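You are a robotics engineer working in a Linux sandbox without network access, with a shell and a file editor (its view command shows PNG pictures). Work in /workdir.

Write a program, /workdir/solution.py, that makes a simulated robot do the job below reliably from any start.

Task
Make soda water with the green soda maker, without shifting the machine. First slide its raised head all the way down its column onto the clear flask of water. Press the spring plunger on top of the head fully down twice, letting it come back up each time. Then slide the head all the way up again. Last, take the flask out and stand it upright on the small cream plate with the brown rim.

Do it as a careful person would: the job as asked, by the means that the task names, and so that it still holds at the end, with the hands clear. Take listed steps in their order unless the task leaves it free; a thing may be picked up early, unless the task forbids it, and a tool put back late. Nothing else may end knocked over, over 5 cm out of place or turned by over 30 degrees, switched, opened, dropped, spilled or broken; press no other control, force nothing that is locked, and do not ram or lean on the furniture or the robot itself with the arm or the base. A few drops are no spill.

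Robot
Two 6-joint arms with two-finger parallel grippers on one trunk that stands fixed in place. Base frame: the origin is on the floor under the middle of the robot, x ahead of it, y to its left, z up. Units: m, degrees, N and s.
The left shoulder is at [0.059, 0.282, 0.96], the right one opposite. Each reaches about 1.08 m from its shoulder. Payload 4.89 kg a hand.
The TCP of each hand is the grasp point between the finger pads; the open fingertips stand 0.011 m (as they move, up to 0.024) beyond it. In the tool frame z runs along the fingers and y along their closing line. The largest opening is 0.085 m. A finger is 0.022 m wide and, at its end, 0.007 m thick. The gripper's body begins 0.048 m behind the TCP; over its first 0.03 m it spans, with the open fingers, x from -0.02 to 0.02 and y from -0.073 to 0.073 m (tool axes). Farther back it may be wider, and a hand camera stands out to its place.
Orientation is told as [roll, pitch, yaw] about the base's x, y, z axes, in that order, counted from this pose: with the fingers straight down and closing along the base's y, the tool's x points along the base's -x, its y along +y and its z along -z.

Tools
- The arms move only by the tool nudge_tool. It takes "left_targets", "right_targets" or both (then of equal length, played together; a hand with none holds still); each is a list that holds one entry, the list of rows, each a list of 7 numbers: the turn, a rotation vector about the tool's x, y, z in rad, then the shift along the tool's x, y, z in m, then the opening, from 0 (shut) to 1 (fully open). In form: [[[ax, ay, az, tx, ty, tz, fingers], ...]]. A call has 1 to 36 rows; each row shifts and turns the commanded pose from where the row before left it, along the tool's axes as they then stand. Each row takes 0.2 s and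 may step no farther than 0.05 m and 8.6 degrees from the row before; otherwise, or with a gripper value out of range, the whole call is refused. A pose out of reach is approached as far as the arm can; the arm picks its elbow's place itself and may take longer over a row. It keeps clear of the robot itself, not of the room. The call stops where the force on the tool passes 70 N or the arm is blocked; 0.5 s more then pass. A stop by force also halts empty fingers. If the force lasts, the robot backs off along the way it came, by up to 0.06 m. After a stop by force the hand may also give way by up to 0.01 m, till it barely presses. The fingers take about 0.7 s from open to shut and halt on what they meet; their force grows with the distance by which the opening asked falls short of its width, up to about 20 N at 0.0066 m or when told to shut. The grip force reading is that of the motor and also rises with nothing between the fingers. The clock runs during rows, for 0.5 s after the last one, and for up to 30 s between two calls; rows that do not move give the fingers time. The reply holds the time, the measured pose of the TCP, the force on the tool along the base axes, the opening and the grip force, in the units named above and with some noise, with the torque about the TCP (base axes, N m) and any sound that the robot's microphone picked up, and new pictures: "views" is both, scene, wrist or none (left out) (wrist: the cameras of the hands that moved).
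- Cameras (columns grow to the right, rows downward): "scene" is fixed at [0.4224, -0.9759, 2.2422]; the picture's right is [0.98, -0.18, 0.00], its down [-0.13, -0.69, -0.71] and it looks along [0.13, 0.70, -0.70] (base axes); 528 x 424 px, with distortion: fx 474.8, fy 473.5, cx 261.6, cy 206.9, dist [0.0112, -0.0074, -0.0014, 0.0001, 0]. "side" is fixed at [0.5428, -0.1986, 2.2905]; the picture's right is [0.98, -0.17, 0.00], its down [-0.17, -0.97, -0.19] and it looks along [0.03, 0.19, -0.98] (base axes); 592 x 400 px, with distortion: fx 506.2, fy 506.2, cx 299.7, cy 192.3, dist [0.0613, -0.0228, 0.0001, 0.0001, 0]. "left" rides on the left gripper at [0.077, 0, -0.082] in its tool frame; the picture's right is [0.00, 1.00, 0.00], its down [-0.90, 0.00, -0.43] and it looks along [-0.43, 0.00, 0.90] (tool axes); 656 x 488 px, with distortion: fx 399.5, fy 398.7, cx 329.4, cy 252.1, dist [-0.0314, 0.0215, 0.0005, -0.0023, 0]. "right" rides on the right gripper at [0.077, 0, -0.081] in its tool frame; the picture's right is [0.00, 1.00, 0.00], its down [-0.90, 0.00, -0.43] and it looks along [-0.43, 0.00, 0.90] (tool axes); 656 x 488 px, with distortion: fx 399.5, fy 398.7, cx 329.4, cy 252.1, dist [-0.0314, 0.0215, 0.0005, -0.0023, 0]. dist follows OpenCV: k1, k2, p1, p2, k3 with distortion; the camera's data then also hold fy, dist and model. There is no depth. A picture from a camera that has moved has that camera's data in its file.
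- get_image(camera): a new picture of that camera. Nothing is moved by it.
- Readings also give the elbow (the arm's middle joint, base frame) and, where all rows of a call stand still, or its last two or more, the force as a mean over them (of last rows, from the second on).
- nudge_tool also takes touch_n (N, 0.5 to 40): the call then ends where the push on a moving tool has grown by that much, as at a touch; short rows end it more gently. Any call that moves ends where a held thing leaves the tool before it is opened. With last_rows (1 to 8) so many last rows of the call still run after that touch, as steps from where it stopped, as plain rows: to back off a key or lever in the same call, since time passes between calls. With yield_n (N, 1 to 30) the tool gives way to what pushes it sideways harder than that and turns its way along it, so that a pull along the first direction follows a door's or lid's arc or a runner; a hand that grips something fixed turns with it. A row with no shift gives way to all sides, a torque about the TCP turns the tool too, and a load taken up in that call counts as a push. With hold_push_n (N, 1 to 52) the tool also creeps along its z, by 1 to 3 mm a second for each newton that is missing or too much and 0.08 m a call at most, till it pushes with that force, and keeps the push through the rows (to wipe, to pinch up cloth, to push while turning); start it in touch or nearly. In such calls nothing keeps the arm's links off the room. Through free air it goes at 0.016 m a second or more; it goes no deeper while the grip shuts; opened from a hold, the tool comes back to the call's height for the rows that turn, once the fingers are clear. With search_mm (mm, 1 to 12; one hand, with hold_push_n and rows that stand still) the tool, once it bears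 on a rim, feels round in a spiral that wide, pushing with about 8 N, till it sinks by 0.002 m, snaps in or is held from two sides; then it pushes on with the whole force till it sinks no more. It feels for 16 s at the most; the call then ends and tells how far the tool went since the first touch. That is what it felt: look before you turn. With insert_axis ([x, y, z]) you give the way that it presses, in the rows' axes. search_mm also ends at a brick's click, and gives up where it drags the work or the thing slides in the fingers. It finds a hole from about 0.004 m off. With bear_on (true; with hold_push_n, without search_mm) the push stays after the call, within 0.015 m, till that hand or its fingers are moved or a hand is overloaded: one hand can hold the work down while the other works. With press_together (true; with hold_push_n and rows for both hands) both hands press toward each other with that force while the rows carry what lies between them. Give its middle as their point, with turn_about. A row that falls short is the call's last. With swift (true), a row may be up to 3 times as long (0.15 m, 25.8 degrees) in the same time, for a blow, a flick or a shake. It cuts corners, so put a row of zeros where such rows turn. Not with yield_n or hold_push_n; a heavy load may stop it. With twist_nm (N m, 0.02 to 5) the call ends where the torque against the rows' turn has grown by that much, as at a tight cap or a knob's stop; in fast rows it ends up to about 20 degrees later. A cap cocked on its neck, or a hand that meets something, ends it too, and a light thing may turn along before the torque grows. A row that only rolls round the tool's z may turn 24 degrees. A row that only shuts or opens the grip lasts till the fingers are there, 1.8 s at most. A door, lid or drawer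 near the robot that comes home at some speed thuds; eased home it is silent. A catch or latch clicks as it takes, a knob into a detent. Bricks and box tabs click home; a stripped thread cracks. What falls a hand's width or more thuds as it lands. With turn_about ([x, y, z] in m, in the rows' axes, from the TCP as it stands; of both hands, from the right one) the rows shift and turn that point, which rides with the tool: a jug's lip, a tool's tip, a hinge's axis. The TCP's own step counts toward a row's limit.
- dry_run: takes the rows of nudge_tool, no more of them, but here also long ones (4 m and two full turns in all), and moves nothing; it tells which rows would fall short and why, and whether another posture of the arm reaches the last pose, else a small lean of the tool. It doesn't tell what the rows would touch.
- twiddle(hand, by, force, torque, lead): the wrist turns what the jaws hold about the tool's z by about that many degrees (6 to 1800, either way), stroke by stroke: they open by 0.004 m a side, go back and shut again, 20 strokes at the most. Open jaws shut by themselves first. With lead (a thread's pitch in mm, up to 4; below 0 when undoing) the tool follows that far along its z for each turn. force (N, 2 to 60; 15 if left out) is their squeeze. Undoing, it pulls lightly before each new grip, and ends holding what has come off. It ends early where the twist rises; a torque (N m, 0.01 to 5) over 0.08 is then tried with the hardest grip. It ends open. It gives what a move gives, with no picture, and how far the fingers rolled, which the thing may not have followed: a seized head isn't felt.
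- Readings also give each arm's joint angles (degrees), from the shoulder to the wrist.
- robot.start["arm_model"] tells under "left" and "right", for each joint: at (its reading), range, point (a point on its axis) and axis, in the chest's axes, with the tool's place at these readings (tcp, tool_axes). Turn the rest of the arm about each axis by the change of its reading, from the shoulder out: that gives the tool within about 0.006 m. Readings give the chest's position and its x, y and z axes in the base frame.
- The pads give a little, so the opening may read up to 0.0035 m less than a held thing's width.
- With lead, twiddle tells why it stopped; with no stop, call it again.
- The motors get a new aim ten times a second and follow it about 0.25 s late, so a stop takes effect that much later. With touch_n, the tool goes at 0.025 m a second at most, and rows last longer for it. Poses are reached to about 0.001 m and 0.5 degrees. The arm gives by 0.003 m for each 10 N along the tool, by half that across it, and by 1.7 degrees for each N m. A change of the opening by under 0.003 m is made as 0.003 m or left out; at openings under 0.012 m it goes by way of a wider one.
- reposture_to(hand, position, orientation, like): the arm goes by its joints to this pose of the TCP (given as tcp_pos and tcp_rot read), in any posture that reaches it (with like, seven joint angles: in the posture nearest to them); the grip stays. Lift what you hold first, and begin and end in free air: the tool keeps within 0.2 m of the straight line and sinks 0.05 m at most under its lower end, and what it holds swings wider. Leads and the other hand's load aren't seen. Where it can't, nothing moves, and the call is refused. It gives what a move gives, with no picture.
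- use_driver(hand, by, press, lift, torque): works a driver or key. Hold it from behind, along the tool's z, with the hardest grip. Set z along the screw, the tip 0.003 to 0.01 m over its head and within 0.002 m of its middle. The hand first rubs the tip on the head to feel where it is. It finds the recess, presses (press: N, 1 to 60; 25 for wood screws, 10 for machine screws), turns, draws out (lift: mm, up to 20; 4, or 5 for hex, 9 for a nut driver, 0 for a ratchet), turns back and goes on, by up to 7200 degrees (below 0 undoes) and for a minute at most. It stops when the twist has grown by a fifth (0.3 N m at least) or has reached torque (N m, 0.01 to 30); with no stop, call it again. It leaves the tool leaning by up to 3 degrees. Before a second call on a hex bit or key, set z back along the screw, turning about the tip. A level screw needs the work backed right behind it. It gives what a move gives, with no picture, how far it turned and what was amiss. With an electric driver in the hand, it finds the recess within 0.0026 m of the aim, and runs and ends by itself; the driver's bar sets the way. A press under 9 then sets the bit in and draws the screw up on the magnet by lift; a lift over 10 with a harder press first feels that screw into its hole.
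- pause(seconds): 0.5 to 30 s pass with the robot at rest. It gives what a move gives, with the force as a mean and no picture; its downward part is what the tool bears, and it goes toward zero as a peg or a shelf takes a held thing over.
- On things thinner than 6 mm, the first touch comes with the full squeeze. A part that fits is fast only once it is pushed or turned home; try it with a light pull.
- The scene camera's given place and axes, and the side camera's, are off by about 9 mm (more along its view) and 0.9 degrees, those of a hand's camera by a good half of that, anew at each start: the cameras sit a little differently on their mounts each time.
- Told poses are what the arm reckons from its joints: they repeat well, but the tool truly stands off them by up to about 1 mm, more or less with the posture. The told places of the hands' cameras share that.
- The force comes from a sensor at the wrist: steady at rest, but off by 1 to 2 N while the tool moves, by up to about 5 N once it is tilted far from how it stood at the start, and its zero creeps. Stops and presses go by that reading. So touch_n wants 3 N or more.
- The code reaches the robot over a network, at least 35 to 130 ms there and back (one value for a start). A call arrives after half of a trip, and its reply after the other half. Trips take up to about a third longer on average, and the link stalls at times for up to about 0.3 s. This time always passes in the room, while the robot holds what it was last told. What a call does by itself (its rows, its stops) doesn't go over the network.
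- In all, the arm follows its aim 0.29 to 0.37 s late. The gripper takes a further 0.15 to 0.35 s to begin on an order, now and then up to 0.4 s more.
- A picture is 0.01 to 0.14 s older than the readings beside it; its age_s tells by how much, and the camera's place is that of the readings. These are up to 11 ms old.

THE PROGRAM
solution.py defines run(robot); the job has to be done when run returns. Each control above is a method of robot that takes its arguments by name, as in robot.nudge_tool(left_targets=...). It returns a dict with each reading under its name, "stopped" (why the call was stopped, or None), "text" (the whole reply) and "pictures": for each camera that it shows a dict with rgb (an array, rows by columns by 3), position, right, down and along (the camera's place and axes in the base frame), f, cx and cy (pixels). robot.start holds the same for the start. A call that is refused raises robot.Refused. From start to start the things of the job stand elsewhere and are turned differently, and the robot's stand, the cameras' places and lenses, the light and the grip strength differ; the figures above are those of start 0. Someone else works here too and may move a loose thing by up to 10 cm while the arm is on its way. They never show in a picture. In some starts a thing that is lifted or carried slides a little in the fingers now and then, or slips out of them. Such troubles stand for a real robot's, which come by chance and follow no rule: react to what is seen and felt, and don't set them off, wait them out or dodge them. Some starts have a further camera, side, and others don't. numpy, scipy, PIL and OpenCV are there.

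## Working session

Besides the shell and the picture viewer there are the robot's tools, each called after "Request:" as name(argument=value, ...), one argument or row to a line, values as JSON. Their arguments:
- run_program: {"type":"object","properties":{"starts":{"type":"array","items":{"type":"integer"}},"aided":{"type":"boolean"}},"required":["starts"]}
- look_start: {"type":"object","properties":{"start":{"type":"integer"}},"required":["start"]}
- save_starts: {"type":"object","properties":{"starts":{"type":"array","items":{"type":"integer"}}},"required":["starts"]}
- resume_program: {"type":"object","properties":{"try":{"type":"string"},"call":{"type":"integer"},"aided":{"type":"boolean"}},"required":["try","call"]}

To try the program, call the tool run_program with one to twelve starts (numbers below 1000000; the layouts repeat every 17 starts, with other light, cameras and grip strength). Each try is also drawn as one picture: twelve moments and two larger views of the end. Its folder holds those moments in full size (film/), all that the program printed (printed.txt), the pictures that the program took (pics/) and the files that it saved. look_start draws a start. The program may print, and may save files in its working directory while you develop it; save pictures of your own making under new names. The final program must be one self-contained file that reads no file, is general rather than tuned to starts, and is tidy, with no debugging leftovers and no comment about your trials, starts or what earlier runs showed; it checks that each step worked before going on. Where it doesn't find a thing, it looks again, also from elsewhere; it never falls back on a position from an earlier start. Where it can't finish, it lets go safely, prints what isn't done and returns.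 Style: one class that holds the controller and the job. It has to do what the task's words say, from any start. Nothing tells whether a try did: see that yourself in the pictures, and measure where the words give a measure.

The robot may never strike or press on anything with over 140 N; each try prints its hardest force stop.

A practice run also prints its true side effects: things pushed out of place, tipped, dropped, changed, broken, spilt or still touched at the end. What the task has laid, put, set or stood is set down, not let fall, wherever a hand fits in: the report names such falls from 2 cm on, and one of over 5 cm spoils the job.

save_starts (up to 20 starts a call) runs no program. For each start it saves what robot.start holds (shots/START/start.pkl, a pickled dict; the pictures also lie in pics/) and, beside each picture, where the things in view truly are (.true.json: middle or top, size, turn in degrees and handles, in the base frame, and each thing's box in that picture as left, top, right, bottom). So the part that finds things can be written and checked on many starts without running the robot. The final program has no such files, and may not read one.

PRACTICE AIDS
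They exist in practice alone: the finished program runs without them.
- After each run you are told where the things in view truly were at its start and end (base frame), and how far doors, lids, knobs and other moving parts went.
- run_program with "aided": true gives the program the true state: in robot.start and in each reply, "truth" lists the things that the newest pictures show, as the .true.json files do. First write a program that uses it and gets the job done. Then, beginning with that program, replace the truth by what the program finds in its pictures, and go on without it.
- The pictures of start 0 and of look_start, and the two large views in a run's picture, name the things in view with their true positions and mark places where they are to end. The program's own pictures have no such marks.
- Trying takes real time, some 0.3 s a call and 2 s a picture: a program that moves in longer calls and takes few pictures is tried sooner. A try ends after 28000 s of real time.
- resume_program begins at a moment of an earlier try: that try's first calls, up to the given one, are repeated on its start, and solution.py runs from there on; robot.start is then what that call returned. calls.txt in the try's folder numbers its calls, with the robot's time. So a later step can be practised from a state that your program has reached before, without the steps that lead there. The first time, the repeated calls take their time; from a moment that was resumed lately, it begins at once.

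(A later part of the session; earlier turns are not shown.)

```bash
cd /workdir && wc -l dev/sol.py && sed -n 1,420p dev/sol.py
```

```text
795 dev/sol.py
"""Make soda water with the green soda maker and stand the flask on the plate.

The hand on the plate's side does the work, with its camera on top. The other hand
watches the plate, which the working hand cannot see while it holds the flask.
"""
import itertools

import cv2
import numpy as np
from scipy.optimize import least_squares
from scipy.spatial.transform import Rotation

UP = np.array([0.0, 0.0, 1.0])
TOOL_DOWN = np.diag([-1.0, 1.0, -1.0])
ROW_TIME = 0.2
JAWS_OPEN = 0.085
CAMERA_UP_JOINTS = [18, -14, 0, 91, -29, -64, -7]
NEAREST_AHEAD = 0.46                           # a level hand comes no nearer in front of its shoulder
MOUNT_PLAY = np.repeat([0.006, 0.009], 3)      # how far a hand's camera may sit off its told pose, m and rad

# The machine's own frame: origin on the counter under the nozzle, x to its back, z up.
# Parts of the head are given with the head all the way down.
BASE_LOW, BASE_HIGH = np.array([-0.065, -0.065, 0.0]), np.array([0.175, 0.065, 0.018])
HEAD_LOW, HEAD_HIGH = np.array([-0.040, -0.045, 0.245]), np.array([0.137, 0.045, 0.297])
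COLUMN_X, COLUMN_RADIUS, COLUMN_HEIGHT = 0.109, 0.049, 0.242
HEAD_TRAVEL = 0.160
TAB_GRIP, TAB_THICKNESS = np.array([-0.075, 0.0, 0.2535]), 0.009
PLUNGER_TOP, PLUNGER_TRAVEL = np.array([0.025, 0.0, 0.3275]), 0.012

FLASK_RADIUS, FLASK_HEIGHT = 0.0365, 0.190
PLATE_RADIUS, PLATE_HEIGHT, PLATE_WELL = 0.095, 0.024, 0.005
RIM_RADIUS, RIM_HEIGHT = 0.0893, 0.019

PRESS_DIP = 10.0                               # the fingers' slope on the plunger, degrees
PRESS_TIP = np.array([0.030, 0.0, -0.015])     # the plunger's top, from the TCP, at first touch
FLASK_DIP = 5.0                                # the fingers' slope on the flask
FLASK_GRIP = np.array([-0.004, 0.0, 0.112])    # the TCP, from the middle of the flask's foot
CARRY_LOW = BASE_HIGH[2] + 0.010               # the carried flask's foot under the nozzle ...
CARRY_HIGH = PLATE_HEIGHT + 0.012              # ... and elsewhere
NOZZLE_CLEAR = 0.06                            # this far sideways the flask is clear of the nozzle


def turn(axis, degrees):
    return Rotation.from_euler(axis, degrees, degrees=True).as_matrix()


def tool_axes(heading, dip, roll=180.0):
    """Fingers point along `heading`, `dip` below level; a roll of 180 puts the camera on top."""
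    return turn("z", heading) @ turn("y", dip - 90.0) @ TOOL_DOWN @ turn("z", roll)


def ring(radius, angles):
    return radius * np.stack([np.cos(angles), np.sin(angles), np.zeros_like(angles)], axis=-1)


def rounded_box(low, high, radius):
    """Vertices of a box with rounded edges."""
    around = np.radians(np.arange(11.25, 360.0, 22.5))
    ball = np.vstack([ring(np.cos(a), around) + np.sin(a) * UP
                      for a in np.radians(np.arange(-78.75, 90.0, 22.5))])
    return (low + high) / 2 + np.sign(ball) * ((high - low) / 2 - radius) + radius * ball


def grid(*axes):
    return np.stack(np.meshgrid(*axes, indexing="ij"), axis=-1)


def ramp(value, low, high):
    return np.clip((value - low) / (high - low), 0.0, 1.0)


def sample(image, pixels):
    """Bilinear values of an image at pixel positions of any shape."""
    flat = pixels.reshape(-1, 2).astype(np.float32)
    padded = np.pad(flat, ((0, 512 - len(flat) % 512), (0, 0))).reshape(-1, 512, 2)
    values = cv2.remap(image, padded, None, cv2.INTER_LINEAR)
    return values.reshape(-1)[:len(flat)].reshape(pixels.shape[:-1])


def without_cast(colour):
    """The picture with its commonest near-grey tint made grey."""
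    pixels = colour[::4, ::4].reshape(-1, 3)
    pixels = pixels[(pixels.min(1) > 25) & (pixels.max(1) < 235)]
    tints, cast = np.log(pixels / pixels[:, 1:2]), np.zeros(3, np.float32)
    for reach in (0.2, 0.14, 0.1, 0.07):
        near = np.linalg.norm(tints - cast, axis=1) < reach
        if near.sum() > 200:
            cast = tints[near].mean(0)
    return colour / np.exp(np.clip(cast, -0.12, 0.12))


def along_edges(colour, pixels, directions, blur):
    """How well the picture's edges at these pixels run along the given directions, from -1 to 1."""
    image = cv2.GaussianBlur(colour, (0, 0), 0.6)
    dx, dy = cv2.Scharr(image, -1, 1, 0) / 32, cv2.Scharr(image, -1, 0, 1) / 32
    xx, yy, xy = ((a * b).sum(-1) for a, b in ((dx, dx), (dy, dy), (dx, dy)))
    cos2, sin2 = (cv2.GaussianBlur(v / (xx + yy + 20.0), (0, 0), blur) for v in (xx - yy, 2 * xy))
    angle = 2 * np.arctan2(directions[..., 1], directions[..., 0])
    return -sample(cos2, pixels) * np.cos(angle) - sample(sin2, pixels) * np.sin(angle)


class SodaJob:
    def __init__(self, robot):
        self.robot = robot
        self.reading = robot.start
        self.hand, self.watcher, self.side = "right", "left", -1.0
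        self.aim = {hand: self.pose(hand) for hand in ("left", "right")}
        self.opening = {"left": 1.0, "right": 1.0}
        self.mount = np.zeros(6)         # shift and turn of the working hand's camera on its mount
        self.origin, self.heading = None, 0.0
        self.lift = HEAD_TRAVEL          # how high the head stands on its column
        self.flask = self.plate = None
        self.plate_offsets = {}          # what each watching camera misjudges the plate by
        self.holding = None

    # ------------------------------------------------------------------ controller

    def pose(self, hand=None):
        hand = hand or self.hand
        return np.array(self.reading[hand + "_tcp_pos"]), turn("xyz", self.reading[hand + "_tcp_rot"]) @ TOOL_DOWN

    def force(self):
        """The upward force on the working hand, with the sensor's offset."""
        return self.reading[self.hand + "_ft_force"][2]

    def width(self):
        return self.reading[self.hand + "_width"]

    def nudge(self, poses, rest, hand=None, **options):
        """Go through the poses, one a row, then stand still for `rest` rows. False if stopped."""
        hand = hand or self.hand
        position, axes = self.aim[hand]
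        rows = []
        for next_position, next_axes in poses + [poses[-1] if poses else self.aim[hand]] * rest:
            step = np.r_[Rotation.from_matrix(axes.T @ next_axes).as_rotvec(), (next_position - position) @ axes]
            rows.append(step.tolist() + [self.opening[hand]])
            position, axes = next_position, next_axes
        self.reading = self.robot.nudge_tool(**{hand + "_targets": [rows]}, **options)
        self.aim[hand] = self.pose(hand) if self.reading["stopped"] else (position, axes)
        return not self.reading["stopped"]

    def move(self, position, axes=None, speed=0.15, rest=1, hand=None, **options):
        """Move along a straight line, easing in and out. False if stopped."""
        start, start_axes = self.aim[hand or self.hand]
        swing = Rotation.from_matrix(start_axes.T @ (start_axes if axes is None else axes)).as_rotvec()
        seconds = max(np.linalg.norm(position - start) / speed, np.degrees(np.linalg.norm(swing)) / 26.0)
        count = int(np.clip(np.ceil(seconds / ROW_TIME), 1, 36 - rest))
        shares = (1 - np.cos(np.pi * np.arange(1, count + 1) / count)) / 2
        poses = [(start + s * (position - start), start_axes @ Rotation.from_rotvec(s * swing).as_matrix())
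                 for s in shares]
        return self.nudge(poses, rest, hand, **options)

    def shift(self, way, **options):
        return self.move(self.aim[self.hand][0] + way, **options)

    def go(self, position, axes=None, speed=0.15, rest=1, hand=None):
        """A move through free air, which has to arrive."""
        hand = hand or self.hand
        for tolerance in (0.003, 0.008):
            if not self.move(position, axes, speed, rest, hand):
                break
            miss = np.linalg.norm(self.pose(hand)[0] - position)
            if miss > 0.003:
                self.aim[hand] = self.pose(hand)
            if miss < tolerance:
                return
        raise RuntimeError(f"the arm did not get to {np.round(position, 2)}")

    def creep(self, rise):
        """A small step up or down; gives the force once the hand is at rest."""
        position, axes = self.aim[self.hand]
        self.nudge([(position + rise * UP, axes)], 4)
        return self.force()

    def grip(self, width):
        self.opening[self.hand] = width / JAWS_OPEN
        self.nudge([], 5)
        return self.width()

    def back_off(self, distance):
        """Draw the hand back, level, against the way its fingers point."""
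        position, axes = self.aim[self.hand]
        ahead = axes[:, 2] * [1.0, 1.0, 0.0]
        self.go(position - distance * ahead / np.linalg.norm(ahead), speed=0.07, rest=0)

    def face(self, point, swing, distance, dip=0.0, upright=True):
        """Look at a point from the machine's front, swung by some degrees toward the hand's own side.

        The camera is on top of the hand or, if not upright, beside it."""
        heading = self.heading - self.side * swing
        position = point - ring(distance, np.radians(heading))
        if abs(position[1]) > 0.25:
            position[0] = max(position[0], NEAREST_AHEAD)
        self.go(position, tool_axes(heading, dip, 180.0 if upright else 180.0 + 90.0 * self.side))
        return self.look()

    # ------------------------------------------------------------------ cameras

    def view(self, camera, picture):
        """A picture with its camera's axes and a mask of what the fingers leave free."""
        u, _, v = np.linalg.svd(np.column_stack([picture[k] for k in ("right", "down", "along")]))
        view = dict(picture, camera=camera, axes=u @ v, free=np.ones(picture["rgb"].shape[:2], np.float32))
        view["colour"] = without_cast(cv2.GaussianBlur(picture["rgb"].astype(np.float32), (0, 0), 0.7))
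        if camera in self.aim:
            position, axes = self.pose(camera)
            gap = self.reading[camera + "_width"] / 2 - 0.003
            tip = 0.027 - 0.011 * (gap / 0.04) ** 2
            for sign in (-1.0, 1.0):
                finger = np.vstack([grid([-0.014, 0.014], [gap, gap + 0.016], [tip]).reshape(-1, 3),
                                    grid([-0.022, 0.022], [gap, 0.076], [-0.035]).reshape(-1, 3)])
                pixels, _ = self.project(view, position + (finger * [1.0, sign, 1.0]) @ axes.T)
                cv2.fillConvexPoly(view["free"], cv2.convexHull(pixels.astype(np.int32)), 0.0)
        return view

    def look(self, camera=None):
        camera = camera or self.hand
        return self.view(camera, self.robot.get_image(camera=camera)["pictures"][camera])

    def camera_pose(self, view):
        if view["camera"] != self.hand:
            return view["position"], view["axes"]
        return (view["position"] + view["axes"] @ self.mount[:3],
                view["axes"] @ Rotation.from_rotvec(self.mount[3:]).as_matrix())

    def project(self, view, points):
        """Pixel positions of points, and whether each is in the picture and clear of the fingers."""
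        position, axes = self.camera_pose(view)
        local = (points - position) @ axes
        depth = np.maximum(local[..., 2], 0.01)
        x, y = np.clip(local[..., 0] / depth, -3, 3), np.clip(local[..., 1] / depth, -3, 3)
        k1, k2, p1, p2, k3 = view.get("dist", np.zeros(5))
        r2 = np.minimum(x * x + y * y, 1.5)
        radial = 1 + r2 * (k1 + r2 * (k2 + r2 * k3))
        pixels = np.stack([view["cx"] + view["f"] * (x * radial + 2 * p1 * x * y + p2 * (r2 + 2 * x * x)),
                           view["cy"] + view.get("fy", view["f"]) * (y * radial + 2 * p2 * x * y + p1 * (r2 + 2 * y * y))],
                          axis=-1)
        return pixels, (local[..., 2] > 0.01) & (sample(view["free"], pixels) > 0.99)

    def calibrate(self, views):
        """Find how the hand's camera sits on its mount: rays to a feature seen twice have to meet."""
        sift = cv2.SIFT_create(1200, contrastThreshold=0.015)
        features = []
        for view in views:
            grey = cv2.cvtColor(view["rgb"], cv2.COLOR_RGB2GRAY)
            points, codes = sift.detectAndCompute(grey, cv2.erode(view["free"].astype(np.uint8), np.ones((15, 15))))
            if len(points) > 10:
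                matrix = np.array([[view["f"], 0, view["cx"]], [0, view.get("fy", view["f"]), view["cy"]], [0, 0, 1]])
                flat = cv2.undistortPoints(np.array([[p.pt] for p in points]), matrix, view.get("dist"))
                rays = np.column_stack([flat.reshape(-1, 2), np.ones(len(points))])
                features.append((view, rays / np.linalg.norm(rays, axis=1, keepdims=True), codes))
        pairs = []
        for (a, rays_a, codes_a), (b, rays_b, codes_b) in itertools.combinations(features, 2):
            if np.linalg.norm(a["position"] - b["position"]) > 0.04:
                matches = [m for m, n in cv2.BFMatcher().knnMatch(codes_a, codes_b, 2) if m.distance < 0.75 * n.distance]
                pairs.append((a, rays_a[[m.queryIdx for m in matches]], b, rays_b[[m.trainIdx for m in matches]]))

        def misses(mount):
            self.mount = mount
            errors = [np.zeros(0)]
            for a, rays_a, b, rays_b in pairs:
                (from_a, axes_a), (from_b, axes_b) = self.camera_pose(a), self.camera_pose(b)
                to_b = rays_b @ axes_b.T
                plane_a, plane_b = np.cross(from_b - from_a, rays_a @ axes_a.T), np.cross(from_b - from_a, to_b)
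                errors.append(a["f"] * (plane_a * to_b).sum(1) / np.sqrt((plane_a ** 2 + plane_b ** 2).sum(1)))
            return np.concatenate(errors)

        def costs(mount):
            errors = misses(mount)[likely] / scale
            return np.r_[np.sign(errors) * np.sqrt(np.log1p(errors ** 2)), mount / MOUNT_PLAY]

        mount = np.zeros(6)
        for scale in (4.0, 2.0, 1.0, 0.5):
            likely = np.abs(misses(mount)) < 4.0 * scale
            mount = least_squares(costs, mount, x_scale=MOUNT_PLAY, ftol=1e-4).x
        self.score = (np.abs(misses(mount)) < 1.0).sum()  # dbg
        return (np.abs(misses(mount)) < 1.0).sum() >= 60

    # ------------------------------------------------------------------ finding the machine

    def at_machine(self, local):
        return self.origin + np.asarray(local) @ turn("z", self.heading).T

    def in_machine(self, points):
        return (points - self.origin) @ turn("z", self.heading)

    def seat(self):
        return self.at_machine(BASE_HIGH[2] * UP)

    @staticmethod
    def greenness(view):
        red, green, blue = cv2.split(view["colour"])
        return ramp(np.minimum(green - red, 5 * (green - blue)) / (green + red + 20), 0.03, 0.12)

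    def scan_for_machine(self, views, low, high, cell, headings):
        """Place the machine's origin between `low` and `high` where most of it falls on green."""
        body = np.vstack([
            grid(np.linspace(-0.025, 0.12, 6), [-0.03, 0.03], self.lift + np.array([0.258, 0.285])).reshape(-1, 3),
            *[ring(0.035, np.radians([0.0, 90.0, 180.0, 270.0])) + [COLUMN_X, 0.0, z] for z in (0.05, 0.14, 0.23)],
            grid([-0.055, -0.02, 0.02, 0.06], [-0.055, 0.055], [0.012]).reshape(-1, 3),
            grid([-0.055], [-0.02, 0.02], [0.012]).reshape(-1, 3)])
        shifts = np.round([body @ turn("z", h).T / cell for h in headings]).astype(int)
        first, last = shifts.min((0, 1)), shifts.max((0, 1))
        size = np.round((high - low) / cell).astype(int) + 1
        cells = low + cell * grid(*[np.arange(a, n + b) for a, b, n in zip(first, last, size)])
        green = np.zeros(cells.shape[:3], np.float32)
        for view in views:
            pixels, seen = self.project(view, cells)
            green += seen * (sample(self.greenness(view), pixels) - 0.3)
        scores = np.array([sum(green[i:i + size[0], j:j + size[1], k:k + size[2]] for i, j, k in shift - first)
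                           for shift in shifts]) / len(body)
        best = np.unravel_index(scores.argmax(), scores.shape)
        self.score = scores[best]  # dbg
        if scores[best] < 0.25:
            return False
        self.origin, self.heading = low + cell * np.array(best[1:]), float(headings[best[0]])
        return True

    def scan_for_head(self, views):
        """Place the head at the height where most of it falls on green."""
        lifts = np.linspace(0.0, HEAD_TRAVEL, 33)
        head = grid(*np.linspace(HEAD_LOW + 0.006, HEAD_HIGH - 0.006, 5).T).reshape(-1, 3)
        scores = np.zeros(len(lifts))
        for view in views:
            pixels, seen = self.project(view, self.at_machine(head + lifts[:, None, None] * UP))
            scores += (seen * (sample(self.greenness(view), pixels) - 0.3)).sum(1)
        self.lift = lifts[scores.argmax()]

    def outline(self, view, vertices):
        """The visible outline of a convex part: its points (machine frame), pixels and directions."""
        pixels, _ = self.project(view, self.at_machine(vertices))
        start = cv2.convexHull(pixels.astype(np.float32), returnPoints=False).ravel()
        end = np.roll(start, -1)
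        sides = pixels[end] - pixels[start]
        length = np.linalg.norm(sides, axis=1) + 1e-9
        where = np.interp(np.arange(0.0, length.sum() + 1.0, 4.0), np.r_[0.0, np.cumsum(length)], np.arange(len(start) + 1))
        side, share = np.minimum(where.astype(int), len(start) - 1), (where % 1)[:, None]
        points = vertices[start[side]] * (1 - share) + vertices[end[side]] * share
        pixels, seen = self.project(view, self.at_machine(points))
        return points[seen], pixels[seen], (sides / length[:, None])[side[seen]]

    def head_outline(self, view):
        return self.outline(view, rounded_box(HEAD_LOW, HEAD_HIGH, 0.014) + self.lift * UP)

    def green_edges(self, view, reach):
        """Points on the outlines of head, column and base that have the green's edge within `reach` pixels.

        Gives the points (machine frame), whether each is on the head, the outline's normals and the edges' pixels."""
        column = ring(COLUMN_RADIUS, np.radians(np.arange(0.0, 360.0, 7.5))) + [COLUMN_X, 0.0, 0.0]
        parts = [self.head_outline(view),
                 self.outline(view, np.vstack([column + BASE_HIGH[2] * UP, column + COLUMN_HEIGHT * UP])),
                 self.outline(view, rounded_box(BASE_LOW, BASE_HIGH, 0.005))]
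        points, pixels, directions = map(np.concatenate, zip(*parts))
        on_head, normals = np.arange(len(points)) < len(parts[0][0]), directions[:, ::-1] * [1.0, -1.0]
        offsets, out = np.arange(-reach, reach + 0.1, 0.25), normals[:, None]
        line = pixels[:, None] + offsets[:, None] * out
        tint, green = view["colour"][..., 1] - view["colour"][..., 0], self.greenness(view)
        fall = sample(tint, line - out) - sample(tint, line + out)
        fall *= (sample(green, line - 3 * out) > 0.5) & (sample(green, line + 3 * out) < 0.5)
        fall *= sample(view["free"], line + 3 * out) > 0.99
        best = fall.argmax(1)
        found = (fall.max(1) > 5) & (best > 0) & (best < len(offsets) - 1)
        return points[found], on_head[found], normals[found], line[found, best[found]]

    def fit_machine(self, views):
        """Refine the machine's pose and the head's height on the outlines."""
        def misses(pose):
            origin, rotation = pose[:3], turn("z", np.degrees(pose[3]))
            errors = [(pose - before) / 0.02]
            for view, (points, on_head, normals, edges) in zip(views, outlines):
                local = points + np.outer(on_head, (pose[4] - before[4]) * UP)
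                errors.append(((self.project(view, origin + local @ rotation.T)[0] - edges) * normals).sum(1))
            return np.concatenate(errors)

        for reach in (16, 10, 6, 3):
            before = np.r_[self.origin, np.radians(self.heading), self.lift]
            outlines = [self.green_edges(view, reach) for view in views]
            pose = least_squares(misses, before, loss="cauchy", f_scale=reach / 4, x_scale=0.005, ftol=1e-3).x
            self.origin, self.heading, self.lift = pose[:3], np.degrees(pose[3]), pose[4]

    def head_in_place(self, view):
        """Whether the picture shows the head's outline where it is believed to be, rather than beside it."""
        _, pixels, directions = self.head_outline(view)
        shifts = grid(np.arange(-20, 21), np.arange(-20, 21)).reshape(-1, 1, 2)
        scores = along_edges(view["colour"], pixels + shifts, directions, 1.0).sum(1) / max(len(pixels), 50)
        self.score = (len(pixels), round(float(scores.max()), 2), shifts[scores.argmax(), 0].tolist())  # dbg
        return scores.max() > 0.35 and np.linalg.norm(shifts[scores.argmax()]) < 6

    # ------------------------------------------------------------------ finding plate and flask

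    def find_plate(self, view):
        """The middle of the plate, on the counter: a thin brown ring round a pale disc. None if unseen."""
        cell = 0.002
        cells = self.origin + grid(np.arange(-0.3, 0.4, cell), np.arange(-0.65, 0.65, cell), [RIM_HEIGHT])[:, :, 0]
        pixels, seen = self.project(view, cells)
        red, green, blue = (sample(channel, pixels) for channel in cv2.split(view["colour"]))
        top_view = np.dstack([(red - blue) / (red + blue + 20), np.log(green + 10), seen]).astype(np.float32)

        def beside(offset):
            shift = np.float32([[1, 0, -offset[1] / cell], [0, 1, -offset[0] / cell]])
            return cv2.split(cv2.warpAffine(top_view, shift, seen.shape[::-1]))

        total, count = 0.0, 0.0
        for way in ring(1.0, np.radians(np.arange(0.0, 360.0, 10.0))):
            brown, light, shown = zip(*[beside((RIM_RADIUS + step) * way) for step in (-0.011, 0.0, 0.011)])
            browner = np.maximum(brown[1] - np.maximum(brown[0], brown[2]), 0.0)
            total += shown[0] * shown[2] * browner / (browner + 0.05) * ramp(light[0] - light[1], 0.03, 0.15)
            count += shown[0] * shown[2]
        scores = cv2.GaussianBlur(total / np.maximum(count, 18), (0, 0), 0.7)
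        best = np.unravel_index(scores.argmax(), scores.shape)
        self.score = scores[best]  # dbg
        return cells[best] - RIM_HEIGHT * UP if scores[best] > 0.32 else None

    def ground(self, points):
        """The points dropped onto what lies below them: machine base, plate or counter."""
        local = self.in_machine(points)[..., :2]
        height = BASE_HIGH[2] * np.all((local > BASE_LOW[:2]) & (local < BASE_HIGH[:2]), axis=-1)
        if self.plate is not None:
            height = height + PLATE_WELL * (np.linalg.norm((points - self.plate)[..., :2], axis=-1) < PLATE_RADIUS)
        return points + (self.origin[2] + height - points[..., 2])[..., None] * UP
```

```bash
cd /workdir && sed -n 420,1000p dev/sol.py
```

```text
    def flask_match(self, view, feet, blur):
        """For each foot position, how well the picture's edges run along an upright flask's outline."""
        away = self.camera_pose(view)[0] - feet
        bearing = np.arctan2(away[:, 1], away[:, 0])[:, None]
        spread = np.arccos(np.minimum(FLASK_RADIUS / np.linalg.norm(away[:, :2], axis=1), 1.0))[:, None]
        heights, arc = np.linspace(0.01, FLASK_HEIGHT - 0.005, 24), np.linspace(-0.9, 0.9, 12)
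        pieces = [(ring(FLASK_RADIUS, bearing + sign * spread) + heights[:, None] * UP, UP) for sign in (-1, 1)]
        for angles, height in ((bearing + spread * arc, 0.0),
                               (bearing + np.hstack([spread * arc, np.pi + (np.pi - spread) * arc]), FLASK_HEIGHT)):
            pieces.append((ring(FLASK_RADIUS, angles) + height * UP, ring(1.0, angles + np.pi / 2)))
        points = feet[:, None] + np.hstack([points for points, _ in pieces])
        tangents = np.hstack([np.broadcast_to(tangent, points.shape) for points, tangent in pieces])
        pixels, seen = self.project(view, points)
        directions = self.project(view, points + 0.001 * tangents)[0] - pixels
        return (seen * along_edges(view["colour"], pixels, directions, blur)).sum(1) / np.maximum(seen.sum(1), 36)

    def find_flask(self, views, near, reach):
        """The foot of the upright flask within `reach` of a point; None if it is not seen there."""
        for steps, blur in ((reach * np.linspace(-1, 1, 81), 1.5), (reach * np.linspace(-0.05, 0.05, 25), 0.7)):
            feet = self.ground(near + grid(steps, steps, [0.0]).reshape(-1, 3))
            scores = np.mean([self.flask_match(view, feet, blur) for view in views], axis=0)
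            near = feet[scores.argmax()]
        self.score = scores.max()  # dbg
        return near if scores.max() > 0.3 else None

    def flask_at(self, view, foot):
        found = self.find_flask([view], foot, 0.012)
        return found is not None and np.linalg.norm(found - foot) < 0.006

    def flask_in_hand(self):
        """The TCP from the held flask's foot, as the hand's camera sees it; None if it does not."""
        shifts = grid(np.arange(-0.015, 0.0151, 0.001), [0.0], np.arange(-0.01, 0.05, 0.0005)).reshape(-1, 3)
        offsets = (FLASK_GRIP + shifts) @ turn("z", self.heading).T
        scores = self.flask_match(self.look(), self.pose()[0] - offsets, 1.0)
        self.score = scores.max()  # dbg
        return offsets[scores.argmax()] if scores.max() > 0.25 else None

    # ------------------------------------------------------------------ looking round

    def first_look(self):
        """Find machine and plate roughly. Gives the views taken."""
        views = [self.view(camera, picture) for camera, picture in self.robot.start["pictures"].items()]
        for swing in (None, 20.0, -15.0):
            if swing is not None:
                for hand, side in (("left", 1.0), ("right", -1.0)):
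                    self.go(np.array([0.44, 0.26 * side, 1.3]), tool_axes(-side * swing, 60.0, 0.0), hand=hand)
                views += [self.look(camera) for camera in self.robot.start["pictures"]]
            if self.scan_for_machine(views, np.array([0.5, -0.4, 0.7]), np.array([1.0, 0.4, 1.1]),
                                     0.0125, np.arange(-45, 46, 15)):
                for view in sorted(views, key=lambda view: np.linalg.norm(view["position"] - self.origin)):
                    self.plate = self.find_plate(view)
                    if self.plate is not None:
                        return views
        raise RuntimeError("the soda maker and the plate were not both found")

    def post_hands(self):
        """The hand on the plate's side turns its camera up; the other one watches from out of the way."""
        if self.plate[1] > self.origin[1]:
            self.hand, self.watcher, self.side = "left", "right", 1.0
        post = self.origin + [-0.21, -0.26 * self.side, 0.38]
        sight = self.plate - post
        self.go(post, tool_axes(np.degrees(np.arctan2(sight[1], sight[0])), 58.0, 0.0), hand=self.watcher)
        angles = Rotation.from_matrix(tool_axes(-45.0 * self.side, 15.0) @ TOOL_DOWN).as_euler("xyz", degrees=True)
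        self.reading = self.robot.reposture_to(hand=self.hand, position=[0.42, 0.05 * self.side, 1.3],
                                               orientation=angles.tolist(), like=CAMERA_UP_JOINTS)
        self.aim[self.hand] = self.pose()
        if self.reading["stopped"]:
            raise RuntimeError("the arm could not turn its camera up")

    def survey_machine(self, views=()):
        """Measure the machine and the height of its head from close by."""
        self.opening[self.hand] = 1.0
        for swing, distance in ((35.0, 0.28), (20.0, 0.32), (45.0, 0.30)):
            middle = self.origin + 0.36 * UP
            close = [self.face(middle, swing, distance), self.face(middle, swing / 2, distance - 0.03, 20.0),
                     self.face(middle, 0.0, distance - 0.02), self.face(middle, 0.0, distance - 0.06, upright=False)]
            views = [*views, *close]
            slack = np.array([0.12, 0.12, 0.06])
            if self.calibrate(views) and self.scan_for_machine(close, self.origin - slack, self.origin + slack,
                                                               0.006, self.heading + np.arange(-20, 21, 5)):
                self.scan_for_head(close)
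                self.fit_machine(close)
                if sum(self.head_in_place(view) for view in close) >= 3:
                    return
        raise RuntimeError("the soda maker could not be measured")

    def survey_plate(self):
        """Measure the plate with the working hand, and learn how the other cameras misjudge it."""
        self.opening[self.hand] = 1.0
        for sideways, distance in ((0.0, 0.24), (0.1, 0.29), (-0.1, 0.29)):
            spot = np.array([min(self.plate[0], self.origin[0] + 0.03), self.plate[1] + sideways, self.origin[2] + 0.27])
            plate = self.find_plate(self.face(spot, 0.0, distance, 20.0))
            if plate is not None:
                self.plate = plate
                for camera in [self.watcher] + [name for name in self.robot.start["pictures"] if name not in self.aim]:
                    watched = self.find_plate(self.look(camera))
                    if watched is not None and np.linalg.norm(watched - plate) < 0.06:
                        self.plate_offsets[camera] = watched - plate
                return
        raise RuntimeError("the plate was not found")

    def plate_moved(self):
        """Look at the plate with the other cameras; if it has been moved, note where to."""
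        for camera, offset in self.plate_offsets.items():
            watched = self.find_plate(self.look(camera))
            if watched is not None:
                if np.linalg.norm(watched - offset - self.plate) < 0.012:
                    return False
                self.plate = watched - offset
                return True
        return False

    def survey_flask(self):
        """Find the standing flask from two sides, near where it last was."""
        self.opening[self.hand] = 1.0
        back, aside, _ = self.in_machine(self.flask)
        middle = self.ground(self.flask) + 0.2 * UP
        for swing, distance, reach in ((25.0, 0.22, 0.12), (-15.0, 0.26, 0.2), (35.0, 0.26, 0.2)):
            swings = (-abs(swing) if aside * self.side > 0.12 else swing, 0.0)
            views = [self.face(middle, s, distance + max(back - 0.05, 0.0), FLASK_DIP) for s in swings]
            flask = self.find_flask(views, self.flask, reach)
            if flask is not None:
                self.flask = flask
                return views
        raise RuntimeError("the flask was not found standing")

    def flask_seated(self, view):
        """Whether the flask stands under the nozzle; in doubt it is looked for from two sides."""
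        if self.flask_at(view, self.seat()):
            return True
        self.survey_flask()
        return np.linalg.norm(self.flask - self.seat()) < 0.008

    # ------------------------------------------------------------------ head and plunger

    def tab(self):
        return self.at_machine(TAB_GRIP + self.lift * UP)

    def face_tab(self):
        self.opening[self.hand] = 0.5
        return self.face(self.tab(), 0.0, 0.14, upright=False)

    def slide_head(self, way):
        """Pinch the head's tab and slide it to its lower (-1) or upper (+1) stop.

        False, with the machine measured anew, if it did not get there."""
        if self.head_in_place(self.face_tab()):
            self.go(self.tab() - ring(0.04, np.radians(self.heading)), speed=0.1)
            pinched = self.move(self.tab(), speed=0.04, touch_n=5.0) and abs(self.grip(0.0) - TAB_THICKNESS) < 0.004
            at_stop = pinched and self.run_to_stop(way)
            self.grip(JAWS_OPEN / 2)
            self.back_off(0.14)
            if at_stop and self.head_in_place(self.look()):
                return True
        self.survey_machine()
        return False

    def run_to_stop(self, way):
        """Slide the pinched head to just short of its stop and feel for that.

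        The upper stop is met gently, for a harder pull would tip the machine."""
        goal, height, lift = HEAD_TRAVEL * (way > 0), self.pose()[0][2], self.lift
        end = self.aim[self.hand][0] + (goal - lift) * UP
        if abs(goal - lift) > 0.01:
            self.creep(0.005 * way)
            self.move(end - 0.004 * way * UP, speed=0.04, rest=0, touch_n=6.0)
        sliding = self.creep(0.0)
        for _ in range(14):
            resistance = way * (sliding - self.creep(0.001 * way))
            self.lift = lift + self.pose()[0][2] - height
            short = way * (goal - self.lift)
            if resistance > (2.0 if way > 0 and short < 0.0015 else 5.0):
                self.creep(-0.0015 * way)
                if abs(short) < 0.005:
                    self.lift = goal
                return abs(short) < 0.005
        return False

    def lower_head(self):
        """Slide the head down onto the flask, which is first put back if it has been moved."""
        for _ in range(5):
            if not self.flask_seated(self.face_tab()):
                if self.lift < HEAD_TRAVEL - 0.005:
                    self.raise_head()
                self.take_flask()
                self.put_on_seat()
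            elif self.slide_head(-1) and self.flask_seated(self.look()):
                return
        raise RuntimeError("the head did not come down on the flask")

    def raise_head(self):
        if not any(self.slide_head(1) for _ in range(3)):
            raise RuntimeError("the head did not get to its upper stop")

    def press_plunger(self):
        """Press the plunger down to its stop with the shut fingers, and let it come up again."""
        for _ in range(3):
            top = self.at_machine(PLUNGER_TOP - PRESS_TIP)
            self.opening[self.hand] = 0.0
            if self.head_in_place(self.face(top + 0.03 * UP, 0.0, 0.15, PRESS_DIP)):
                self.go(top + 0.015 * UP, speed=0.1)
                at_stop, springs_back = self.stroke(top)
                self.back_off(0.15)
                if at_stop and not springs_back:
                    raise RuntimeError("the plunger did not come back up")
                if at_stop:
                    return
            self.survey_machine()
        raise RuntimeError("the plunger did not get to its stop")

    def stroke(self, top):
        """Down from `top` and up again. Tells whether a hard stop was felt, and the spring on the way back."""
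        self.go(top + 0.004 * UP, speed=0.03, rest=4)
        free, push, depth, at_stop = self.force(), 0.0, -0.004, False
        while not at_stop and push < 50.0 and depth < PLUNGER_TRAVEL + 0.008 and not self.reading["stopped"]:
            last_push, last_depth = push, depth
            push, depth = self.creep(-0.003) - free, top[2] - self.pose()[0][2]
            at_stop = depth > PLUNGER_TRAVEL - 0.003 and depth - last_depth < 0.0008 and push - last_push > 3.0
        self.move(top - 0.005 * UP, speed=0.02, rest=4)
        springs_back = self.force() - free > 1.0
        self.go(top + 0.015 * UP, speed=0.03, rest=3)
        return at_stop, springs_back

    # ------------------------------------------------------------------ flask

    def take_flask(self):
        """Grip the flask round its middle; it is looked at again up to the moment the fingers shut."""
        rotation = turn("z", self.heading)
        for _ in range(4):
            views = self.survey_flask()
            for distance in (0.12, 0.06, 0.0):
                self.go(self.flask + rotation @ (FLASK_GRIP - [distance, 0.0, 0.0]), tool_axes(self.heading, FLASK_DIP),
                        speed=0.04 + distance / 2, rest=1 if distance else 4)
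                views.append(self.look())
                if not self.flask_at(views[-1], self.flask):
                    break
                refined = self.find_flask(views, self.flask, 0.003)
                self.flask = self.flask if refined is None else refined
            else:
                empty = self.force()
                if abs(self.grip(0.0) - 2 * FLASK_RADIUS) < 0.004:
                    self.holding = {"offset": rotation @ FLASK_GRIP, "seen": self.flask_in_hand(), "empty": empty}
                    return
                self.grip(JAWS_OPEN)
            self.back_off(0.12 - distance)
        raise RuntimeError("the flask could not be gripped")

    def foot(self):
        return self.pose()[0] - self.holding["offset"]

    def still_held(self):
        """Whether the flask is in the fingers; notes how far it has slid in them."""
        if abs(self.width() - 2 * FLASK_RADIUS) > 0.004:
            return False
        seen = self.flask_in_hand()
        if seen is not None:
            if self.holding["seen"] is not None:
                self.holding["offset"] = self.holding["offset"] + seen - self.holding["seen"]
            self.holding["seen"] = seen
        return True

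    def carry(self, foot):
        """Bring the flask's foot to a point, the height first, in short guarded stretches. False if it slipped out."""
        for _ in range(16):
            way = foot - self.foot()
            if abs(way[2]) > 0.003:
                self.shift(way[2] * UP, speed=0.02, rest=0)
            elif np.linalg.norm(way[:2]) > 0.003:
                self.shift(way * min(1.0, 0.06 / np.linalg.norm(way)), speed=0.03, rest=0, touch_n=3.5)
            else:
                return True
            if not self.still_held():
                return False
        raise RuntimeError("something is in the flask's way")

    def carry_over(self, goal):
        """Carry the flask to just above a place. It passes the nozzle low and sideways."""
        here, there = self.in_machine(self.foot()), self.in_machine(goal)
        gates = np.clip([here[1], there[1]], -NOZZLE_CLEAR, NOZZLE_CLEAR)
        heights = [CARRY_HIGH if abs(end[1]) > NOZZLE_CLEAR else CARRY_LOW for end in (here, there)]
        route = [[there[0], there[1], heights[1]]]
        if gates[0] != gates[1]:
            route = [[0.0, gates[0], heights[0]], [0.0, gates[1], CARRY_LOW]] + route
        return all(self.carry(self.at_machine(point)) for point in route)

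    def set_down(self):
        """Lower the flask until its weight is borne. False if that is not on the level ground expected."""
        ground = self.ground(self.foot())
        self.shift(ground - self.foot() + 0.003 * UP, speed=0.015, rest=0, touch_n=3.0)
        borne = any(self.creep(-0.0012) > self.holding["empty"] - 1.0 for _ in range(20))
        return not self.still_held() or borne and self.foot()[2] < ground[2] + 0.004

    def let_go(self):
        self.flask = self.ground(self.foot())
        self.grip(JAWS_OPEN)
        self.holding = None
        self.back_off(0.13)

    def put_on_seat(self):
        if self.carry_over(self.seat()):
            self.set_down()
        self.let_go()

    def put_on_plate(self):
        """Set the held flask down in the plate's middle; if it finds no level footing, it goes back on its seat."""
        for _ in range(4):
            if not self.carry_over(self.plate):
                return self.let_go()
            if not self.plate_moved():
                level = self.set_down()
                if not self.plate_moved():
                    return self.let_go() if level else self.put_on_seat()
        return self.put_on_seat()

    def serve_flask(self):
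        """Stand the flask on the plate, and see that it stands in its middle."""
        self.survey_plate()
        for _ in range(5):
            self.take_flask()
            self.put_on_plate()
            self.survey_flask()
            self.survey_plate()
            if np.linalg.norm((self.flask - self.plate)[:2]) < 0.02:
                return
        raise RuntimeError("the flask does not stand on the plate")

    # ------------------------------------------------------------------ the job

    def prepare(self):
        views = self.first_look()
        self.post_hands()
        self.survey_machine([view for view in views if view["camera"] == self.hand])
        self.flask = self.seat()

    def keep_head_up(self):
        if not self.head_in_place(self.face(self.origin + 0.36 * UP, 20.0, 0.28)):
            self.survey_machine()
            if self.lift < HEAD_TRAVEL - 0.003:
                self.raise_head()

    def withdraw(self):
        """Leave things safe: a held flask is set down, and the hand comes away open."""
        self.aim[self.hand] = self.pose()
        if self.holding:
            if self.set_down():
                self.let_go()
            else:
                self.put_on_seat()
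        elif self.flask is not None:
            self.grip(max(self.width(), JAWS_OPEN / 2))
            self.back_off(0.05)

    def run(self):
        steps = [("finding the soda maker", self.prepare),
                 ("lowering the head", self.lower_head),
                 ("the first press", self.press_plunger),
                 ("the second press", self.press_plunger),
                 ("raising the head", self.raise_head),
                 ("standing the flask on the plate", self.serve_flask),
                 ("seeing that the head is still up", self.keep_head_up)]
        for index, (_, step) in enumerate(steps):
            try:
                step()
            except (RuntimeError, self.robot.Refused) as trouble:
                print(f"Stopped: {trouble}. Not done: {', '.join(name for name, _ in steps[index:])}.")
                try:
                    self.withdraw()
                except (RuntimeError, self.robot.Refused) as trouble:
                    print(f"The hand could not be drawn clear: {trouble}.")
                return
        print("The soda water is made and stands on the plate.")


def run(robot):
    SodaJob(robot).run()
```

```bash
cd /workdir && cat dev/dbg.py dev/mk.sh dev/off.py dev/t7.py dev/summ.py dev/pick.py; ls runs; ls dev
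```

```text
# ---- debugging wrapper (development only)
import pickle as _pk, time as _tm, traceback as _tb
class _Rob:
    def __init__(s, r, L): s.r=r; s.L=L; s.start=r.start; s.Refused=r.Refused; s.truth={}; s.note(r.start); s.last=r.start; s.shots=[]; s.tag='start'; s.n=0
    def note(s, d):
        t=d.get('truth')
        if t:
            for x in (t if isinstance(t,list) else t['things']): s.truth[x['name']]=x
    def __getattr__(s, name):
        f=getattr(s.r,name)
        def g(**kw):
            d=f(**kw); s.note(d)
            if name=='get_image':
                p=dict(d['pictures'][kw['camera']]); p.update(tag='%d %s'%(len(s.shots),s.tag),cam=kw['camera'],read={k:v for k,v in s.last.items() if k not in('pictures','text','arm_model','truth')},truth=dict(s.truth)); s.shots.append(p)
                if s.truth: s.L('      truth',[(k[-5:],v['centre'],v.get('now',v.get('tilt'))) for k,v in s.truth.items() if k in('soda flask','side plate','soda maker head')])
            elif 'clock' in d:
                s.last=d; s.n+=1; h='left' if ('left_targets' in kw or kw.get('hand')=='left') else 'right'
                s.L('    #%d'%s.n,h[0],'t=%.1f'%d['clock'],d[h+'_tcp_pos'],'F',d[h+'_ft_force'],'w',d[h+'_width'],(d['stopped'] or '')[:150],*[l for l in d['text'].split('\n') if 'heard' in l or 'short' in l or 'clear' in l])
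            return d
        return g
_run=run
def run(robot):
    out=open('log.txt','w',buffering=1); np.set_printoptions(precision=4,suppress=True,linewidth=200)
    def L(*a): print(*a,file=out)
    R=_Rob(robot,L)
    def wrap(name):
        f=getattr(SodaJob,name)
        def g(self,*a,**k):
            big=name not in('find_plate','find_flask','head_in_place','scan_for_machine','fit_machine','calibrate','flask_in_hand','scan_for_head')
            if big: L('>',name,[x for x in a if isinstance(x,(int,float))]); old=R.tag; R.tag=name
            t=_tm.process_time(); r=f(self,*a,**k)
            if big: R.tag=old
            else:
                extra={'calibrate':lambda:(self.mount[:3]*1000,np.degrees(self.mount[3:])),'fit_machine':lambda:(self.origin,self.heading,self.lift),'scan_for_machine':lambda:(self.origin,self.heading),'scan_for_head':lambda:self.lift}.get(name,lambda:'')()
                L('  =',name,a[0]['camera'] if a and isinstance(a[0],dict) else '',r,'score',np.round(self.score,3) if np.isscalar(getattr(self,'score','')) and hasattr(self,'score') else getattr(self,'score',''),extra,'%.1fs'%(_tm.process_time()-t))
            return r
        setattr(SodaJob,name,g)
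    if not hasattr(SodaJob,'_w'):
        SodaJob._w=1
        for n in 'find_plate find_flask head_in_place scan_for_machine scan_for_head fit_machine calibrate flask_in_hand first_look survey_machine survey_plate plate_moved survey_flask slide_head run_to_stop press_plunger take_flask carry set_down let_go put_on_seat keep_head_up withdraw'.split():
            if hasattr(SodaJob,n): wrap(n)
    try: _run(R)
    except Exception: L(_tb.format_exc()); print(_tb.format_exc()[-300:])
    finally: _pk.dump(R.shots,open('shots.pkl','wb'))
#!/bin/sh
cd /workdir; cat dev/sol.py dev/dbg.py > solution.py; python -c "import ast;ast.parse(open('solution.py').read())"
import pickle,numpy as np,time,types,sys,importlib
sys.path.insert(0,'/workdir/dev')
from sol import *
from dims import truth
np.set_printoptions(precision=1,suppress=True,linewidth=200)
def job(i):
    s=pickle.load(open(f'/workdir/shots/{i}/start.pkl','rb'))
    J=SodaJob(types.SimpleNamespace(start=s)); V={c:J.view(c,p) for c,p in s['pictures'].items()}
    return J,V
def shots(J,f):
    V={}
    for p in pickle.load(open(f,'rb')):
        J.reading=p['read']; V[p['tag']]=J.view(p['cam'],p)
    return V
import re,glob
def load(run):
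    """job with the run's own calibration and machine fit, and its views"""
    t=open(f'/workdir/runs/{run}/log.txt').read(); fl=lambda x:np.array([float(v) for v in x.split(',')])
    sh=pickle.load(open(f'/workdir/runs/{run}/shots.pkl','rb'))
    J=SodaJob(types.SimpleNamespace(start=sh[0]['read']))
    m=re.findall(r'calibrate.*array\(\[(.*?)\]\), array\(\[(.*?)\]\)',t)[-1]; J.mount=np.r_[fl(m[0])/1000,np.radians(fl(m[1]))]
    f=re.findall(r'fit_machine.*array\(\[(.*?)\]\), np.float64\((.*?)\), np.float64\((.*?)\)',t)[-1]; J.origin=fl(f[0]); J.heading=float(f[1])
    V=[]
    for p in sh: J.reading=p['read']; V.append(J.view(p['cam'],p))
    J.plate=np.r_[sh[0]['truth']['side plate']['centre'][:2],J.origin[2]] if sh[0]['truth'] else None
    return J,V
from off import *
np.set_printoptions(precision=2)
for k in (9,10,12,13,14,16,17,18,21,22):
    J,V=load(f'009_start{k}'); pos=[];neg=[];nt=0; fs=[]
    for v in V:
        if v['camera']!='right': continue
        tag=v['tag'].split()[1]
        if tag in('survey_machine','slide_head','press_plunger','keep_head_up','start'):
            lift=v['truth']['soda maker head']['now']; J.lift=lift
            ok=J.head_in_place(v)
            if J.score[0]>0: pos.append((J.score[1],np.hypot(*J.score[2])))
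            for d in (0.006,0.012,0.03,0.08,0.16):
                J.lift=lift+d*(1 if lift<0.05 else -1); nt+=J.head_in_place(v)
                if d>=0.03: neg.append(J.score[1])
        if tag in('take_flask','start'):
            T=J.ground(np.array(v['truth']['soda flask']['centre'])); f=J.find_flask([v],T,0.012); sc=J.score
            n=[]
            for d in ([0,.03,0],[0,-.05,0],[.04,0,0]):
                J.find_flask([v],T+d,0.012); n.append(J.score)
            fs.append('%s%.2f/%.2f%s'%(tag[0],sc,max(n),'' if f is None else np.round((f-T)[:2]*1000).astype(int)))
    pos=np.array(pos); print(k,'head min %.2f maxoff %.1f negmax %.2f falsepos %d'%(pos[:,0].min(),pos[:,1].max(),max(neg),nt),' '.join(fs[:5]))
import sys,re,glob,ast,numpy as np
for d in sorted(sum([glob.glob(f'/workdir/runs/{a}*') for a in sys.argv[1:]],[]),key=lambda d:(d.split('/')[-1][:3],int(d.split('start')[-1]))):
    try: t=open(d+'/log.txt').read()
    except Exception: continue
    L=t.split('\n'); cnt=lambda n:len(re.findall('> '+n,t))
    def sc(n,pat=r'score ([\d.]+)'): return [float(m.group(1)) for l in L if l.startswith('  = '+n) for m in [re.search(pat,l)] if m]
    mip=[x for x in sc('head_in_place',r'score \(\d+, ([\d.]+)') if x>0]
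    fit=re.findall(r'fit_machine.*array\(\[(.*?)\]\), np.float64\((.*?)\), np.float64\((.*?)\)',t)
    tr=[dict((k,c) for k,c,_ in ast.literal_eval(l.strip()[6:])) for l in L if l.strip().startswith('truth')]
    err=''
    if fit and tr: o=np.array([float(x) for x in fit[0][0].split(',')]); err='%s h%.1f'%(np.round((o-[*tr[0]['flask'][:2],.91])*1000,1),float(fit[0][1]))
    pl=[np.array(x['plate']) for x in tr if 'plate' in x]
    mv=max([np.linalg.norm(p-pl[0]) for p in pl],default=0)
    zs=[float(m) for m in re.findall(r'flask_in_hand  \[\s*\S+\s+\S+\s+([\d.]+)',t)]
    mn=lambda v:'%.2f'%min(v) if v else '-'
    print(d.split('/')[-1],'cal',[int(x) for x in sc('calibrate',r'score (\d+)')],err,'mip',mn(mip),'fl',mn(sc('find_flask')),'hand',mn(sc('flask_in_hand')),'pl l/sc',mn(sc('find_plate left')),mn(sc('find_plate scene')),
      '| n',cnt('survey_machine'),cnt('slide_head'),cnt('take_flask'),cnt('survey_flask'),cnt('put_on_seat'),'stops',t.count('stopped in'),'clk',t.count('click'),'slide %.0f'%(1000*(max(zs)-min(zs)) if zs else -1),'platemv %.0f'%(mv*1000),'EXC' if 'Traceback' in t else '', set(re.findall(r'heard: (?!click)(.*)',t)) or '')
import sys,pickle,cv2,numpy as np
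from show import sheet
cols,sc=int(sys.argv[1]),float(sys.argv[2]); ims=[]
for a in sys.argv[3:]:
    run,ix=a.split(':'); sh=pickle.load(open(f'/workdir/runs/{run}/shots.pkl','rb'))
    for i in ix.split(','):
        p=sh[int(i)]; im=p['rgb'].copy(); cv2.putText(im,run[4:]+' '+p['tag'],(5,25),0,0.7,(255,255,0),2); ims.append(im)
sheet(ims,cols,'/workdir/dev/v.png',sc)
002_start0
003_start0
004_start1
005_start2
005_start3
005_start4
005_start5
005_start6
005_start7
007_start8
008_start11
008_start15
009_start10
009_start12
009_start13
009_start14
009_start16
009_start17
009_start18
009_start19
009_start20
009_start21
009_start22
009_start9
ba.py
base.py
cal.pkl
dbg.py
dims.py
e1.py
e2.py
e3.py
he.npy
kin.py
l_a.png
l_b.png
mk.sh
mont.py
off.py
ov.py
pick.py
r_a.png
r_b.png
sc_a.png
sc_b.png
show.py
sol.py
sol_v1.py
summ.py
t1.py
t2.py
t3.py
t4.py
t5.py
t6.py
t7.py
v.png
z.png
zoom.py
```

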